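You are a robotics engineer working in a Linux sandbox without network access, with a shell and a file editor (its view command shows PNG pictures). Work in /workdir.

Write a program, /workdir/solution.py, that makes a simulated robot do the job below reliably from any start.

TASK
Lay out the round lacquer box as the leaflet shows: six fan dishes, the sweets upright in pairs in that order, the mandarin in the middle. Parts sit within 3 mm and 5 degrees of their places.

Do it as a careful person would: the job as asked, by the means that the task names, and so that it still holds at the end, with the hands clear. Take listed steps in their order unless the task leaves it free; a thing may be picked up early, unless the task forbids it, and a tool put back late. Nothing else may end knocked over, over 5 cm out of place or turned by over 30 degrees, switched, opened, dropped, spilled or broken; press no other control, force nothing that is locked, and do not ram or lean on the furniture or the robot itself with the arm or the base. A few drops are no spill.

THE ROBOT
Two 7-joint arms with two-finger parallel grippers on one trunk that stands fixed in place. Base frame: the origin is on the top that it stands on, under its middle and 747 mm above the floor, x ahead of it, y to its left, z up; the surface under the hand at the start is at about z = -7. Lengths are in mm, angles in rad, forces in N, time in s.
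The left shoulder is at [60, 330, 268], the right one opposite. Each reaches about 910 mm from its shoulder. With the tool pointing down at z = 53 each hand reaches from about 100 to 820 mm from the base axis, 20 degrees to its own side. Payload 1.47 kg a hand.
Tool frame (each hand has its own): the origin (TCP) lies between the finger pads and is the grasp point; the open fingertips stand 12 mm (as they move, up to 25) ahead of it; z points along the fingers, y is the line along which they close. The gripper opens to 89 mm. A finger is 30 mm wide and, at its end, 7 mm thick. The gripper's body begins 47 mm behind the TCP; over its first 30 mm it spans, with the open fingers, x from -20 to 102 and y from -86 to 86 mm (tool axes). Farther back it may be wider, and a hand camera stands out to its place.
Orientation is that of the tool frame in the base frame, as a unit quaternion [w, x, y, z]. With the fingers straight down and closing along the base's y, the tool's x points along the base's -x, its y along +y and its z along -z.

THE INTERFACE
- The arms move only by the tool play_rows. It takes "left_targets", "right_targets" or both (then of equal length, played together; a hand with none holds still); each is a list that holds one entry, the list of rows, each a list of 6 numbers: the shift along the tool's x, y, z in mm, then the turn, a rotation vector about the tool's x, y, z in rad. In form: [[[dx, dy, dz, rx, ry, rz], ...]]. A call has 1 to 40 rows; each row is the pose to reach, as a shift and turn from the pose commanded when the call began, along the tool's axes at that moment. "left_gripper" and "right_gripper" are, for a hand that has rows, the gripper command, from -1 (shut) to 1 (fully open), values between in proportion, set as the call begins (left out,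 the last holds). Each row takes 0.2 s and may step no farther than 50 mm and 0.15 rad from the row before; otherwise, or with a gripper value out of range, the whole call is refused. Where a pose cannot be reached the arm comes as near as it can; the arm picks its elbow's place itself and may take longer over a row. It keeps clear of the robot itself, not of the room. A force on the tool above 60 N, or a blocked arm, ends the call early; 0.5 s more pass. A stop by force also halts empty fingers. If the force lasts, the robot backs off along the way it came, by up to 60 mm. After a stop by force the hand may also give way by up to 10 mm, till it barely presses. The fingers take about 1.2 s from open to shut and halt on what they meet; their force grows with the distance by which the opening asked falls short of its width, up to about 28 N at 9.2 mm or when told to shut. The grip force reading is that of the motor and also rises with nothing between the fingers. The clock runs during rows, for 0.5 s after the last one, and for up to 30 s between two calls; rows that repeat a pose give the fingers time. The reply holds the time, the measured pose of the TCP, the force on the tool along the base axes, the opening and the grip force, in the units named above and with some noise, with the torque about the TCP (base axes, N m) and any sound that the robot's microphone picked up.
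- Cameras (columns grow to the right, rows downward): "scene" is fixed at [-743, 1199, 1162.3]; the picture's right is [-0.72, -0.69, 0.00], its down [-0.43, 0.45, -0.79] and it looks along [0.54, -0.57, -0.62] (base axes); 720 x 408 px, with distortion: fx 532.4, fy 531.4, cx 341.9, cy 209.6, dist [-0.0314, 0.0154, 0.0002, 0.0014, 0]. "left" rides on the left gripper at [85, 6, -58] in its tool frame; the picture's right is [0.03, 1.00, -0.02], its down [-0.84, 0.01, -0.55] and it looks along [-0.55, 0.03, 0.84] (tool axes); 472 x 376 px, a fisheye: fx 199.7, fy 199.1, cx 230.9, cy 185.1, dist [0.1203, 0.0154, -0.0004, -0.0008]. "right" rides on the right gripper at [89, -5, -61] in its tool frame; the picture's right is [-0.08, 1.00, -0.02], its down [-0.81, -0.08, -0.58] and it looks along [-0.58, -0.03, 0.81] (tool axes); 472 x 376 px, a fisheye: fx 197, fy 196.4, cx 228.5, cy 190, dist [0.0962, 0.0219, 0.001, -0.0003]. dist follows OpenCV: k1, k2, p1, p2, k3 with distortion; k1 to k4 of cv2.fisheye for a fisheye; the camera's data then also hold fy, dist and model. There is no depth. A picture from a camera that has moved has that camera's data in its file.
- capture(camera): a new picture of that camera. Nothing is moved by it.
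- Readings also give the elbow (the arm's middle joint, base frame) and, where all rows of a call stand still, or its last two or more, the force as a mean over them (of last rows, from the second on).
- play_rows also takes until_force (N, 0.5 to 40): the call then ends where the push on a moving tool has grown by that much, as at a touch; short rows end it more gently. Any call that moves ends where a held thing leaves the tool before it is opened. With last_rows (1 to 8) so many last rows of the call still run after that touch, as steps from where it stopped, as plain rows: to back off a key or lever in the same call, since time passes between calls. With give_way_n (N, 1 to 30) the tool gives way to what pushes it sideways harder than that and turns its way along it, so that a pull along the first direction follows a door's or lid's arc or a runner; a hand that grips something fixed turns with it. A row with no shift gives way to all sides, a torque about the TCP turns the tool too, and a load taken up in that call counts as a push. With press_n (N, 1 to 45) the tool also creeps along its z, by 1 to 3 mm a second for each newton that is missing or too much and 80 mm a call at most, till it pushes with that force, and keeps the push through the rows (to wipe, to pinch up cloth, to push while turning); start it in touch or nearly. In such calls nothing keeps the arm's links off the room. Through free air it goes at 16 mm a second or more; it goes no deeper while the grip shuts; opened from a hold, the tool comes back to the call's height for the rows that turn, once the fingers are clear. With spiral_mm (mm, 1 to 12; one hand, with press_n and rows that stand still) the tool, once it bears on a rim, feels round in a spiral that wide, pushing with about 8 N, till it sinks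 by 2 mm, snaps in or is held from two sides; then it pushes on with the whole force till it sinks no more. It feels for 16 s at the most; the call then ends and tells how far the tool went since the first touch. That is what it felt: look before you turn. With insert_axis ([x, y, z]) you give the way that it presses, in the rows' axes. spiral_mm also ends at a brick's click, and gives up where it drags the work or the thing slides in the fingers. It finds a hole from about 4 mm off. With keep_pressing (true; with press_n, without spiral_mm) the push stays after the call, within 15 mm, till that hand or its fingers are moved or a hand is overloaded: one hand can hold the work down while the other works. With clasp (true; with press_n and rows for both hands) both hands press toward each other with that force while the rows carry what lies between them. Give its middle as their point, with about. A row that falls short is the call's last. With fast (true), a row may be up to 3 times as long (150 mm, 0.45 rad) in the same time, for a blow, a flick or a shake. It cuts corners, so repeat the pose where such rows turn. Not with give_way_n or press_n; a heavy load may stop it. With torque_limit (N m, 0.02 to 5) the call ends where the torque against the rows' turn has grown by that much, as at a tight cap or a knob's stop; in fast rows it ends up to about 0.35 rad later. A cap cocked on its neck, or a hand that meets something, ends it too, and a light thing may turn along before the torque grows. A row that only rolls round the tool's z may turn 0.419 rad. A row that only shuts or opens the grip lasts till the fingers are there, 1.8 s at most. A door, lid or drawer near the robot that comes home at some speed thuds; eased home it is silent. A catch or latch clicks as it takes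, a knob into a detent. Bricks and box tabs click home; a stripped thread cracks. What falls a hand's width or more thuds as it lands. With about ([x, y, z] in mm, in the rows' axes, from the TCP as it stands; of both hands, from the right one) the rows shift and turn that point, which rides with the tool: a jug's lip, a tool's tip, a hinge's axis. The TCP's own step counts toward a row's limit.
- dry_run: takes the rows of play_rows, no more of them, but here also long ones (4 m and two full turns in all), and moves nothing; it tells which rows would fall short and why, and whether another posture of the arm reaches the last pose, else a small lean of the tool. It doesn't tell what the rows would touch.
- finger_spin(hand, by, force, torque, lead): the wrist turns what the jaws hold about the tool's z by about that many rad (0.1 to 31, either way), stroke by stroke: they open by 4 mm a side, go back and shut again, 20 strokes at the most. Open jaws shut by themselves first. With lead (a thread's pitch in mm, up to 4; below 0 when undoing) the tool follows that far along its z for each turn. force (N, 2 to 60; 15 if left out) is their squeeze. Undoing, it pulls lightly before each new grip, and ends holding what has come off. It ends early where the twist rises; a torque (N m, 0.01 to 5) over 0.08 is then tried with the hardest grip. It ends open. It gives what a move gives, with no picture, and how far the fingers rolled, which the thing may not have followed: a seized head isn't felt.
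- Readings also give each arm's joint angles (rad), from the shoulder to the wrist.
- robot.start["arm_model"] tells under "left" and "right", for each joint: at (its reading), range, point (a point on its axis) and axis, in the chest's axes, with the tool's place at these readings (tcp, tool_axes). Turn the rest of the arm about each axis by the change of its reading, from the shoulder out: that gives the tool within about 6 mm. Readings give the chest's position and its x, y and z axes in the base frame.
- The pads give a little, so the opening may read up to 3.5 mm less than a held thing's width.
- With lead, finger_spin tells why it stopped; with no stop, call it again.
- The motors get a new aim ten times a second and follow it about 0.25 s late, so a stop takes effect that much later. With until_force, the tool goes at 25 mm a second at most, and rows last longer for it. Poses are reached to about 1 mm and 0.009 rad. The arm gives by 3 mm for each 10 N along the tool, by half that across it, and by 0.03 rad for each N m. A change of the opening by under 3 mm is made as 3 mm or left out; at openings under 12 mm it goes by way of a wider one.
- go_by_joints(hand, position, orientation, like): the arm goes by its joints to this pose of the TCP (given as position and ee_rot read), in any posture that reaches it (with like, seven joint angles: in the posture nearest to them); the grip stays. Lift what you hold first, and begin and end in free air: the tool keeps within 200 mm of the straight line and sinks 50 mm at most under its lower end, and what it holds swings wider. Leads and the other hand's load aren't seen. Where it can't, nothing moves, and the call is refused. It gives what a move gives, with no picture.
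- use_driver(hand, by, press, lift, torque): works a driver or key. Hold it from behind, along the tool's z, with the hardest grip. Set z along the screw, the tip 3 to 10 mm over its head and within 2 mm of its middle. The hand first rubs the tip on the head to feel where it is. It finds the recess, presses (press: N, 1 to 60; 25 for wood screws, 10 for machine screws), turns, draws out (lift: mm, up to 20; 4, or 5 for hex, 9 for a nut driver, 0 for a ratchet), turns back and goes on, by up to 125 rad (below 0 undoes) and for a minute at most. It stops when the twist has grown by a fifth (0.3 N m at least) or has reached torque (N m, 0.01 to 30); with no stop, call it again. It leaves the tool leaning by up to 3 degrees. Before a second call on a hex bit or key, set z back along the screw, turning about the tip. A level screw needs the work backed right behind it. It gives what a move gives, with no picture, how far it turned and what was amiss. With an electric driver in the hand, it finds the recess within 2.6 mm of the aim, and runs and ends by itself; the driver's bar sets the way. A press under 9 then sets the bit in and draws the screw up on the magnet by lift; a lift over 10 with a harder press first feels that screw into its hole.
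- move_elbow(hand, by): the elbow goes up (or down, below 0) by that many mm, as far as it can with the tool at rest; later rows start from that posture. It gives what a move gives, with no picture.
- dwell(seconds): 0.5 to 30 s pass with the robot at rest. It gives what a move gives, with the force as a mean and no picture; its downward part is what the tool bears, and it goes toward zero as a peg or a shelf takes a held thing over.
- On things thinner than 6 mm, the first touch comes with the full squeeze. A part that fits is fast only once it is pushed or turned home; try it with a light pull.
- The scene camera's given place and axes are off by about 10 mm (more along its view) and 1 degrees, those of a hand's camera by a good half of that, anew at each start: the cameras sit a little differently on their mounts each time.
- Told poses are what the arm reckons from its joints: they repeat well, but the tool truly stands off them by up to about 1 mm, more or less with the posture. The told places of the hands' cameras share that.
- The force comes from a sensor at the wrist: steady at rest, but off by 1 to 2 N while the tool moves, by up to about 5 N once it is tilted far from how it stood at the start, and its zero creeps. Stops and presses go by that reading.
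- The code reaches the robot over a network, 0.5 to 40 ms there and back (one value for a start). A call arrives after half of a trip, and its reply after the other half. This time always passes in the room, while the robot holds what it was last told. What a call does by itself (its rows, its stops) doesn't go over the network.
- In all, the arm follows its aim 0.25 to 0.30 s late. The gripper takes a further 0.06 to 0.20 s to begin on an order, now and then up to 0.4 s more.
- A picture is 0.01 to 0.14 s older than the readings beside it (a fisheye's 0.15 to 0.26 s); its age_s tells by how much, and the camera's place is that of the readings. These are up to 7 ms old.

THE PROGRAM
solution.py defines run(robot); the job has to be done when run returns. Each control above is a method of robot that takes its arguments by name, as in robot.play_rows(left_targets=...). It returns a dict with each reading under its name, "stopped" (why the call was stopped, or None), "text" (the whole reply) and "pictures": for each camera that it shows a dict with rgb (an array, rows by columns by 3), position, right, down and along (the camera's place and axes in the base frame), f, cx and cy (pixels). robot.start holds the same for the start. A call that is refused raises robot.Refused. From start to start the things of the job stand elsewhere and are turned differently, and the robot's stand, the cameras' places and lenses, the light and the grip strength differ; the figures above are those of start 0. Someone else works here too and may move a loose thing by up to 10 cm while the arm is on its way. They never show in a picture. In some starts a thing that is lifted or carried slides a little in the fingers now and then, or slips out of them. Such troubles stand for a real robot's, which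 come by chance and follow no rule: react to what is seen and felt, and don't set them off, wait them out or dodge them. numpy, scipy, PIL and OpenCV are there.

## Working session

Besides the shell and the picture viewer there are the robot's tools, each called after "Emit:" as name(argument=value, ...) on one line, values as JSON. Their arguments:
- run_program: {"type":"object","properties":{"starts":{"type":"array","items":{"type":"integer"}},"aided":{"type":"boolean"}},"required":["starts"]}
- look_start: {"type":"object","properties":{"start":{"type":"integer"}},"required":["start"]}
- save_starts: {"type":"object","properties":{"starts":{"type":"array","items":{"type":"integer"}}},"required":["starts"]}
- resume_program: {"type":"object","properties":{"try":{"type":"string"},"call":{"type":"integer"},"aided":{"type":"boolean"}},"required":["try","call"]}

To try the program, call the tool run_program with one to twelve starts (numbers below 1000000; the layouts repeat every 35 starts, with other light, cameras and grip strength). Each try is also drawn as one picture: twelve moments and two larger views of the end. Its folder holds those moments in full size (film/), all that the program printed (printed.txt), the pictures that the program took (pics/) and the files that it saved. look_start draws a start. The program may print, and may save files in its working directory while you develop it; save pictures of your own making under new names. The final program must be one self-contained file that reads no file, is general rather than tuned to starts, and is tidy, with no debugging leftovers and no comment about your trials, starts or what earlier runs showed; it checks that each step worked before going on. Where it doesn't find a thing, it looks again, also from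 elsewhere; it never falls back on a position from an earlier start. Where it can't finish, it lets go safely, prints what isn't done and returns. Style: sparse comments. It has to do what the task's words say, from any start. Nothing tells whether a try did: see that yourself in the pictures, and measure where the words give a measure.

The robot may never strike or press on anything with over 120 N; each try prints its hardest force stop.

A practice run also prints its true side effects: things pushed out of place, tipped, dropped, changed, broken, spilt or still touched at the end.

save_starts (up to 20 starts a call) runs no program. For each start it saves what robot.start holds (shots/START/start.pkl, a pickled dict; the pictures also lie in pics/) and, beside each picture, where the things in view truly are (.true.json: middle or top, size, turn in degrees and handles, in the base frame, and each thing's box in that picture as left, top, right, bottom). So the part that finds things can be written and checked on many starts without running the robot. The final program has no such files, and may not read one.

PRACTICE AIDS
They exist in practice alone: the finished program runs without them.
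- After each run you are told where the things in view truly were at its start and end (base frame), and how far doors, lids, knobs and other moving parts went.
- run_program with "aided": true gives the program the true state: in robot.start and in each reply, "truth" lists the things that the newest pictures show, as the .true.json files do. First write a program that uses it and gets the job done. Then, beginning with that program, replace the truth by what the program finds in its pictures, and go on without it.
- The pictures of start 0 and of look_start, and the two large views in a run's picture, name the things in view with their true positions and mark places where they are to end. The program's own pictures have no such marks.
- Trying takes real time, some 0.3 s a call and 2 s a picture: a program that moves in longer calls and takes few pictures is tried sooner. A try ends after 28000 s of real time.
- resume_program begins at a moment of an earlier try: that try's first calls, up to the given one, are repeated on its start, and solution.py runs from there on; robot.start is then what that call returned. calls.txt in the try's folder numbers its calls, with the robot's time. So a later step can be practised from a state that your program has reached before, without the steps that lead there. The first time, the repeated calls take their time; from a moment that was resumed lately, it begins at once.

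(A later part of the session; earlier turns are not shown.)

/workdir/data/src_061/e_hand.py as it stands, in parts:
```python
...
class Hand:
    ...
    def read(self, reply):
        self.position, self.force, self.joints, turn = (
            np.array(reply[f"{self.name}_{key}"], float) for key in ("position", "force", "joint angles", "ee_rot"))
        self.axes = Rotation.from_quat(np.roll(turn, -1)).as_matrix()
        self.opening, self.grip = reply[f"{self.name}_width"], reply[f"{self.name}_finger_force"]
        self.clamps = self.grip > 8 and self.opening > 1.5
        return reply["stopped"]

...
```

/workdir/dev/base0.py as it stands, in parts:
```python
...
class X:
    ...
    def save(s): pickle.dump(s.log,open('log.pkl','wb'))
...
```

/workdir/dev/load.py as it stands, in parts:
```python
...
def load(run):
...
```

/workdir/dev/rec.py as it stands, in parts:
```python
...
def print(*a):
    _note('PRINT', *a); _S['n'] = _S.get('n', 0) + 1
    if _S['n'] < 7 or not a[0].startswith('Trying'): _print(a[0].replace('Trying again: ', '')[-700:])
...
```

```bash
cd /workdir && ls runs/061_start1012 runs/061_start1012/film; ls runs/061_start1012/pics | tail -4; cat > tmp/fin.py <<'E'
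import numpy as np,sys
def score(txt):
    for line in txt.strip().split('\n'):
        n,b,d,s=line.split('|'); b=np.array(b.split(),float); d=np.array(d.split(),float).reshape(-1,3); s=np.array(s.split(),float).reshape(-1,3)
        sc=np.hypot(*(d[:,:2]-b[:2]).T).mean()/79.3; u=lambda a:np.c_[np.cos(np.radians(a)),np.sin(np.radians(a))]
        ang=lambda p:np.degrees(np.arctan2(*(p-b[:2]).T[::-1]))
        y0=b[2]; cell=y0+60*np.round((ang(d[:,:2])-y0)/60)
        de=np.hypot(*(d[:,:2]-b[:2]-79.3*sc*u(cell)).T); dy=np.abs((d[:,2]+90-cell+180)%360-180)
        a=ang(s[:,1:]); c0=y0+60*np.round((a[0]-y0)/60); c=c0+60*s[:,0]; side=np.sign((a-c+180)%360-180)
        se=np.hypot(*(s[:,1:]-b[:2]-85.3*sc*u(c+13*side)).T)
        print(n,'first cell %.0f'%((c0+180)%360-180),'cells',len(set(np.round(cell%360))),'dish max %.1f mm %.0f deg'%(de.max(),dy.max()),'sweets',se.round(1))
if __name__=='__main__': score(sys.stdin.read())
E
python tmp/fin.py <<'E'
1012|336 -72 -110|288 -15 40 310 -142 160 361 -3 -19 384 -128 -139 263 -85 100 408 -59 -78|0 325 -151 0 293 -139 1 373 -143 2 408 -42 2 415 -76 3 345 7 3 378 -6 4 272 -24 4 300 -1
1013|311 -32 -81|234 -3 70 298 49 8 386 -60 -111 375 19 -51 247 -82 129 324 -112 -171|0 343 -113 0 305 -118 1 398 -43 1 383 -80 2 390 7 2 365 36 3 278 50 3 316 55 4 224 -18
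1014|342 -468 -85|275 -517 125 350 -551 -174 410 -420 -55 335 -386 5 417 -503 -114 266 -434 66|0 370 -554 0 330 -556 1 412 -522 1 428 -487 2 425 -434 2 401 -402 3 314 -383 3 354 -380 4 271 -415
1015|345 169 -86|275 123 124 269 206 64 414 216 -55 420 132 -117 352 85 -176 338 252 4|0 371 83 0 332 80 1 415 113 1 432 149 2 406 234 2 428 202 3 317 254 3 357 258 4 274 225
1016|287 -109 -91|214 -148 118 289 -25 0 362 -70 -61 360 -152 -121 285 -194 179 214 -65 59|0 265 -196 0 304 -197 1 352 -172 1 374 -138 2 355 -51 2 374 -86 3 309 -22 3 270 -20 4 223 -46
1017|324 -46 167|251 -30 78 274 -101 138 397 -61 -102 374 9 -42 302 26 17 347 -117 -162|0 331 -124 0 364 -114 1 404 -45 1 396 -79 2 364 25 2 390 0 3 317 34 3 283 24 4 252 -12
1018|293 -293 -96|285 -373 174 229 -245 55 219 -325 114 302 -214 -5 367 -260 -65 358 -340 -126|0 302 -378 0 265 -374 1 349 -357 3 284 -207 3 322 -212 4 236 -227 4 214 -260 5 209 -310 5 223 -344
1019|353 191 -86|287 224 64 420 159 -116 414 232 -55 359 119 -175 293 149 125 347 265 5|0 342 113 0 377 117 1 415 142 1 431 173 2 427 220 2 407 249 3 330 266 3 365 269 4 276 209
1020|328 -308 -94|334 -235 -4 266 -265 56 396 -276 -64 390 -350 -124 323 -383 176 261 -341 116|0 306 -386 0 340 -388 1 384 -368 1 404 -338 2 392 -259 2 406 -290 3 316 -229 3 351 -232 4 252 -280
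1021|308 -42 -87|245 -81 123 375 -76 -117 306 33 2 371 -2 -57 311 -117 -177 243 -7 62|0 329 -120 0 294 -121 1 369 -93 1 386 -63 2 364 14 2 384 -15 3 287 37 3 324 38 4 249 10
1022|398 -66 180|320 -65 90 476 -67 -90 436 -133 -150 358 -133 149 437 1 -30 359 1 30|0 340 -127 0 372 -145 1 454 -128 1 422 -146 2 480 -85 2 478 -49 3 455 -6 3 423 14 4 373 13
1023|345 -173 -104|365 -95 -14 326 -251 166 404 -229 -134 423 -150 -74 288 -117 46 268 -196 106|0 344 -258 0 307 -250 1 420 -218 1 393 -245 2 420 -132 2 431 -168 3 384 -97 3 347 -87 4 272 -129
E
```

```text
runs/061_start1012:
calls.txt
film
film.png
pics
printed.txt
solution.py

runs/061_start1012/film:
00_0s.png
01_51s.png
02_106s.png
03_157s.png
04_261s.png
05_411s.png
06_631s.png
07_825s.png
08_1020s.png
09_1195s.png
10_1471s.png
11_1730s.png
982_right.json
982_right.png
998_right.json
998_right.png
1012 first cell -110 cells 6 dish max 0.9 mm 2 deg sweets [1.3 0.4 0.9 1.6 0.5 0.7 1.5 0.5 0.2]
1013 first cell -81 cells 6 dish max 1.5 mm 1 deg sweets [0.8 1.4 1.2 1.1 0.7 1.  0.8 1.2 1.8]
1014 first cell -85 cells 6 dish max 1.7 mm 1 deg sweets [1.2 0.6 1.  1.4 0.6 0.8 0.4 0.6 2.1]
1015 first cell -86 cells 6 dish max 1.3 mm 1 deg sweets [0.4 1.1 0.8 0.9 1.1 1.4 2.  2.1 1.2]
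1016 first cell -91 cells 6 dish max 2.3 mm 1 deg sweets [1.1 2.  0.3 1.2 2.8 2.  1.1 1.9 1.3]
1017 first cell -73 cells 6 dish max 1.8 mm 1 deg sweets [2.5 1.5 1.  2.2 1.5 1.2 1.4 1.  1.2]
1018 first cell -96 cells 6 dish max 1.3 mm 1 deg sweets [1.7 0.7 1.4 1.6 1.1 0.9 0.9 0.9 1.4]
1019 first cell -86 cells 6 dish max 1.6 mm 1 deg sweets [1.4 1.9 0.9 0.9 0.7 0.2 0.7 0.4 0.2]
1020 first cell -94 cells 6 dish max 1.8 mm 0 deg sweets [1.9 0.8 1.7 1.5 2.2 0.4 0.7 1.  1.2]
1021 first cell -87 cells 6 dish max 2.0 mm 1 deg sweets [1.4 0.1 0.8 1.6 1.8 0.7 2.2 2.3 2.5]
1022 first cell -120 cells 6 dish max 1.2 mm 1 deg sweets [1.  1.8 1.3 0.4 0.6 2.3 1.1 0.6 1.1]
1023 first cell -104 cells 6 dish max 1.0 mm 0 deg sweets [1.8 1.4 0.7 1.1 1.3 0.8 1.3 0.9 1.5]
```

```bash
cd /workdir && cat > tmp/endp.py <<'E'
import sys,glob,json,re,numpy as np,cv2
from PIL import Image
run=sys.argv[1]; boxes=[l.split() for l in sys.stdin.read().strip().split('\n')]; ims=[]
for n,x,y,z in boxes:
    c=np.array([x,y,z],float)
    fs=sorted(glob.glob(f'/workdir/runs/{run}_start{n}/pics/*.json'),key=lambda f:int(f.split('/')[-1].split('_')[0]))[-15:]
    def merit(f):
        j=json.load(open(f)); p=np.array(j['position']); return np.hypot(*(p-c)[:2])-0.7*p[2]
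    f=min(fs,key=merit); j=json.load(open(f)); im=np.array(Image.open(f[:-5]+'.png').convert('RGB'))
    g=np.linspace(135,-135,380); X,Y=np.meshgrid(g,g,indexing='ij'); P=np.stack([X,Y,0*X+16],-1)+c-j['position']
    Q=P@np.array([j['right'],j['down'],j['along']]).T; r=np.hypot(Q[...,0],Q[...,1]); t=np.arctan2(r,Q[...,2]); k=j['dist']
    d=t*(1+k[0]*t**2+k[1]*t**4+k[2]*t**6+k[3]*t**8)/r
    o=cv2.remap(im,(j['cx']+j['f']*d*Q[...,0]).astype('f'),(j['cy']+j['fy']*d*Q[...,1]).astype('f'),cv2.INTER_CUBIC)
    cv2.putText(o,n,(4,20),0,0.7,(255,255,255),2); ims.append(o)
while len(ims)%4: ims.append(ims[0]*0)
Image.fromarray(np.vstack([np.hstack(ims[i:i+4]) for i in range(0,len(ims),4)])).save('/workdir/tmp/b.png')
E
python tmp/endp.py 061 <<'E'
1012 336 -72 -1
1013 311 -32 9
1014 342 -468 1
1015 345 169 4
1016 287 -109 7
1017 324 -46 8
1018 293 -293 8
1019 353 191 1
1020 328 -308 -1
1021 308 -42 6
1022 398 -66 0
1023 345 -173 0
E
```

```text
(no output)
```

View /workdir/tmp/b.png

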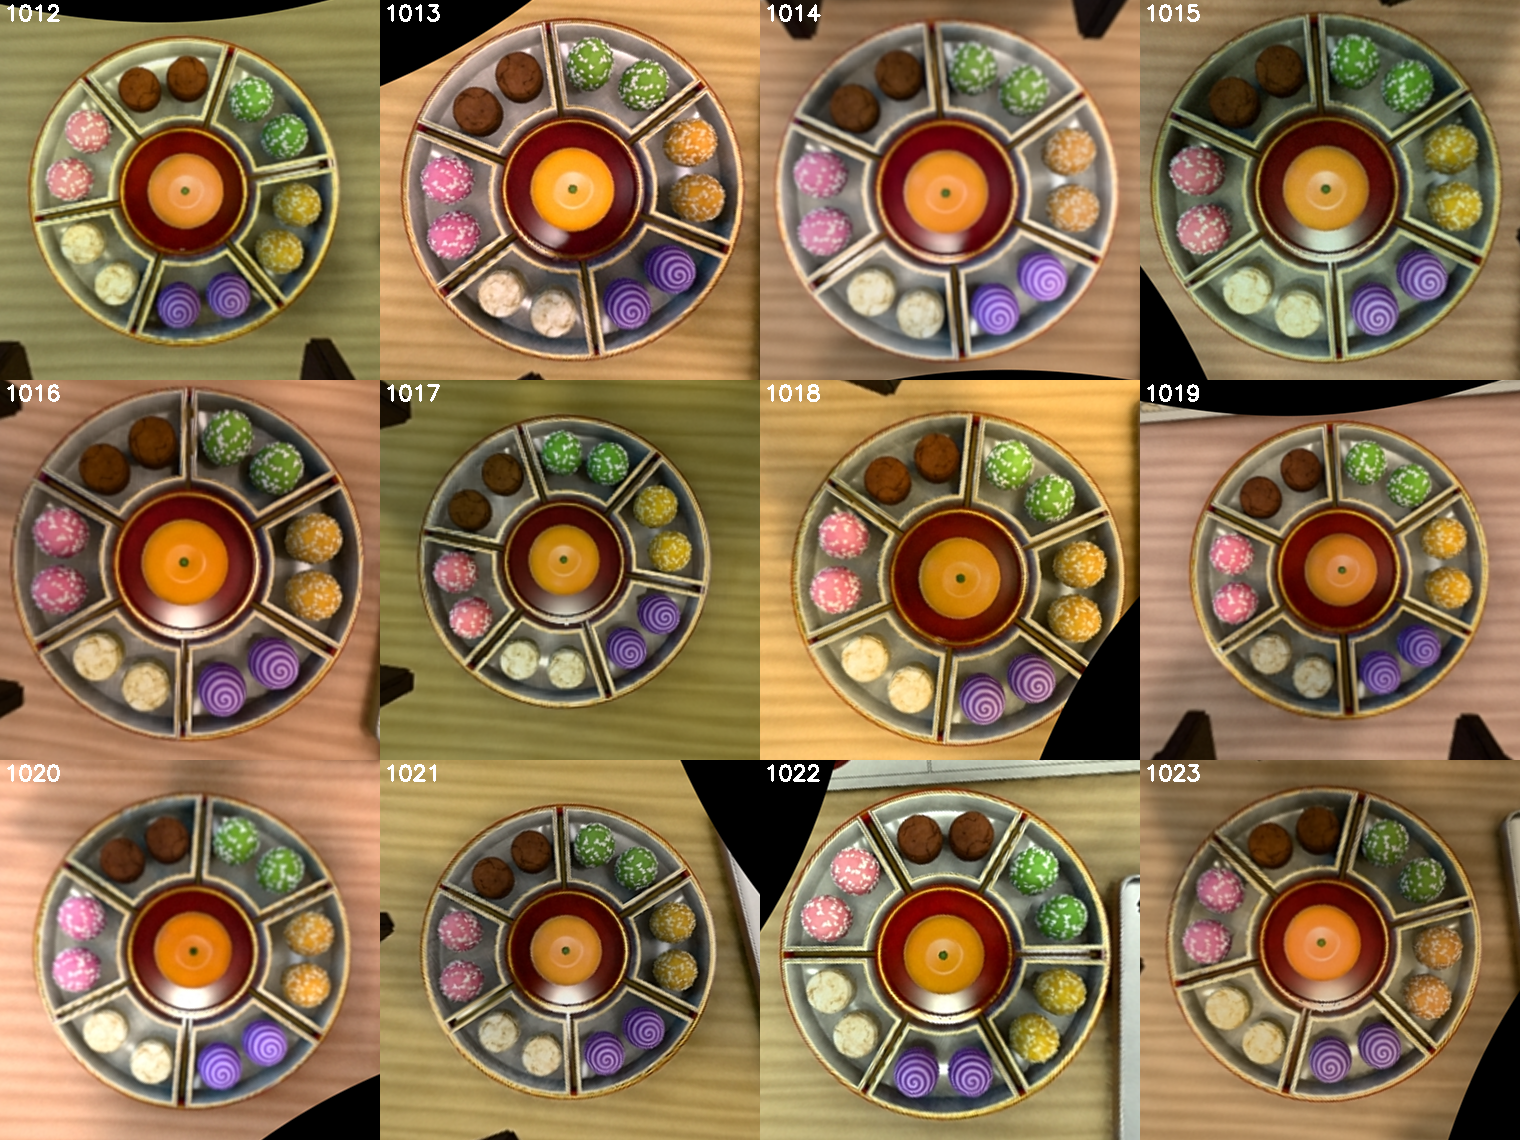

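View /workdir/runs/061_start1022/film.png

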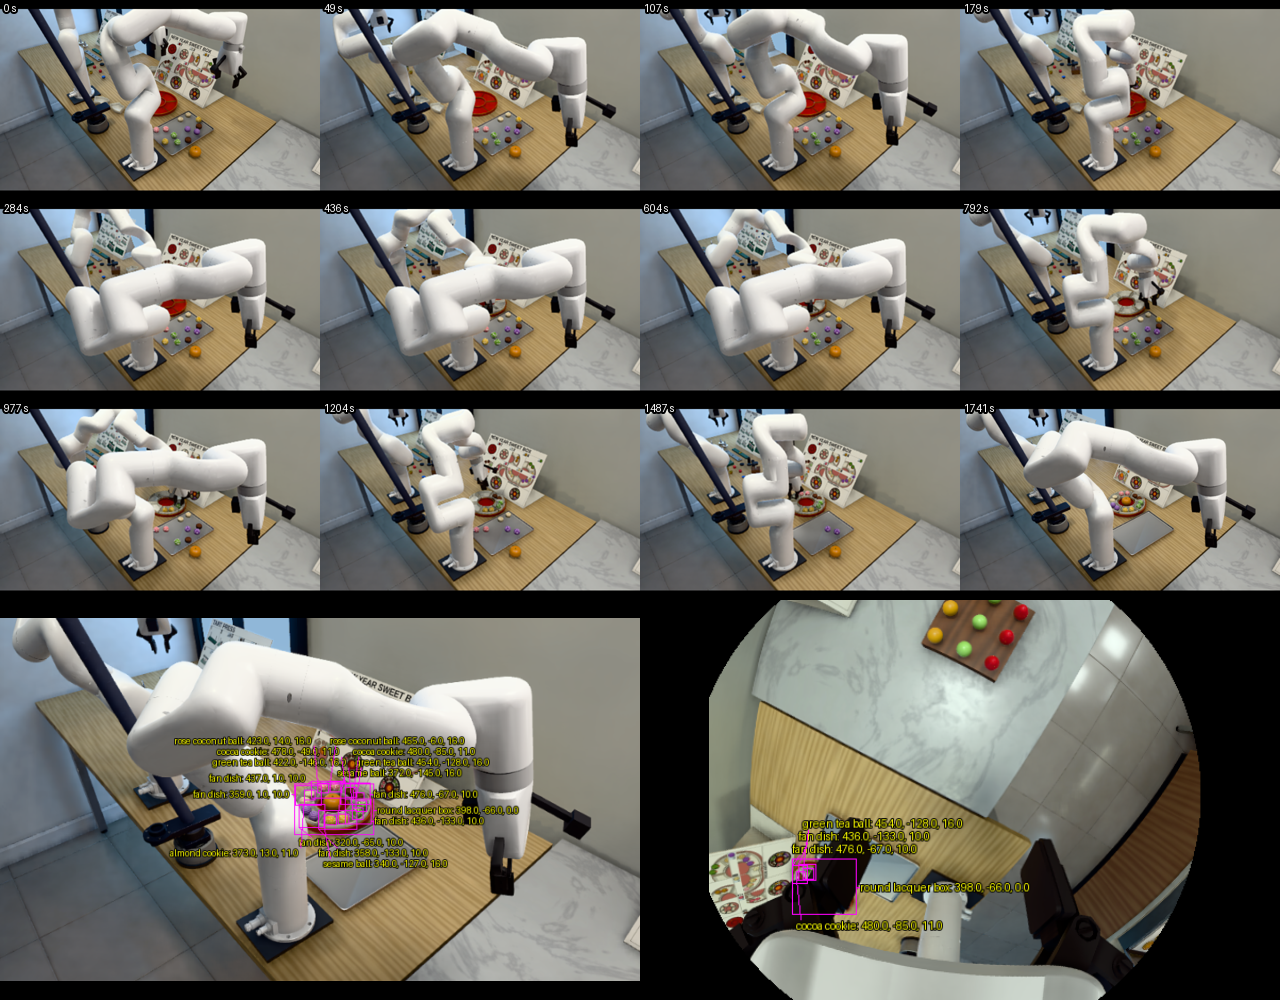

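```bash
cd /workdir && md5sum solution.py runs/061_start1012/solution.py; grep -c "" runs/061_*/printed.txt; grep -h "Not done\|Giving up" runs/061_*/printed.txt | wc -l; grep -H "Not done\|Giving up" runs/045_*/printed.txt; grep -o '"""[^"]*' solution.py | grep -iE "start [0-9]|trial|earlier run|tried|debug|TODO"
```

```text
736e44ef0cd4c28b9d1aed52404a1e20  solution.py
736e44ef0cd4c28b9d1aed52404a1e20  runs/061_start1012/solution.py
runs/061_start1012/printed.txt:2
runs/061_start1013/printed.txt:0
runs/061_start1014/printed.txt:1
runs/061_start1015/printed.txt:0
runs/061_start1016/printed.txt:0
runs/061_start1017/printed.txt:0
runs/061_start1018/printed.txt:0
runs/061_start1019/printed.txt:1
runs/061_start1020/printed.txt:0
runs/061_start1021/printed.txt:0
runs/061_start1022/printed.txt:3
runs/061_start1023/printed.txt:0
0
runs/045_start1003/printed.txt:Giving up: a almond cookie could not be placed
runs/045_start1003/printed.txt:Not done: almond cookie, 1 of 2 not in place
runs/045_start1003/printed.txt:Not done: taro swirl puff, 2 of 2 not in place
runs/045_start1003/printed.txt:Not done: mandarin, 1 of 1 not in place
runs/045_start1006/printed.txt:Giving up: a taro swirl puff could not be placed
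runs/045_start1006/printed.txt:Not done: taro swirl puff, 1 of 2 not in place
runs/045_start1006/printed.txt:Not done: mandarin, 1 of 1 not in place
```

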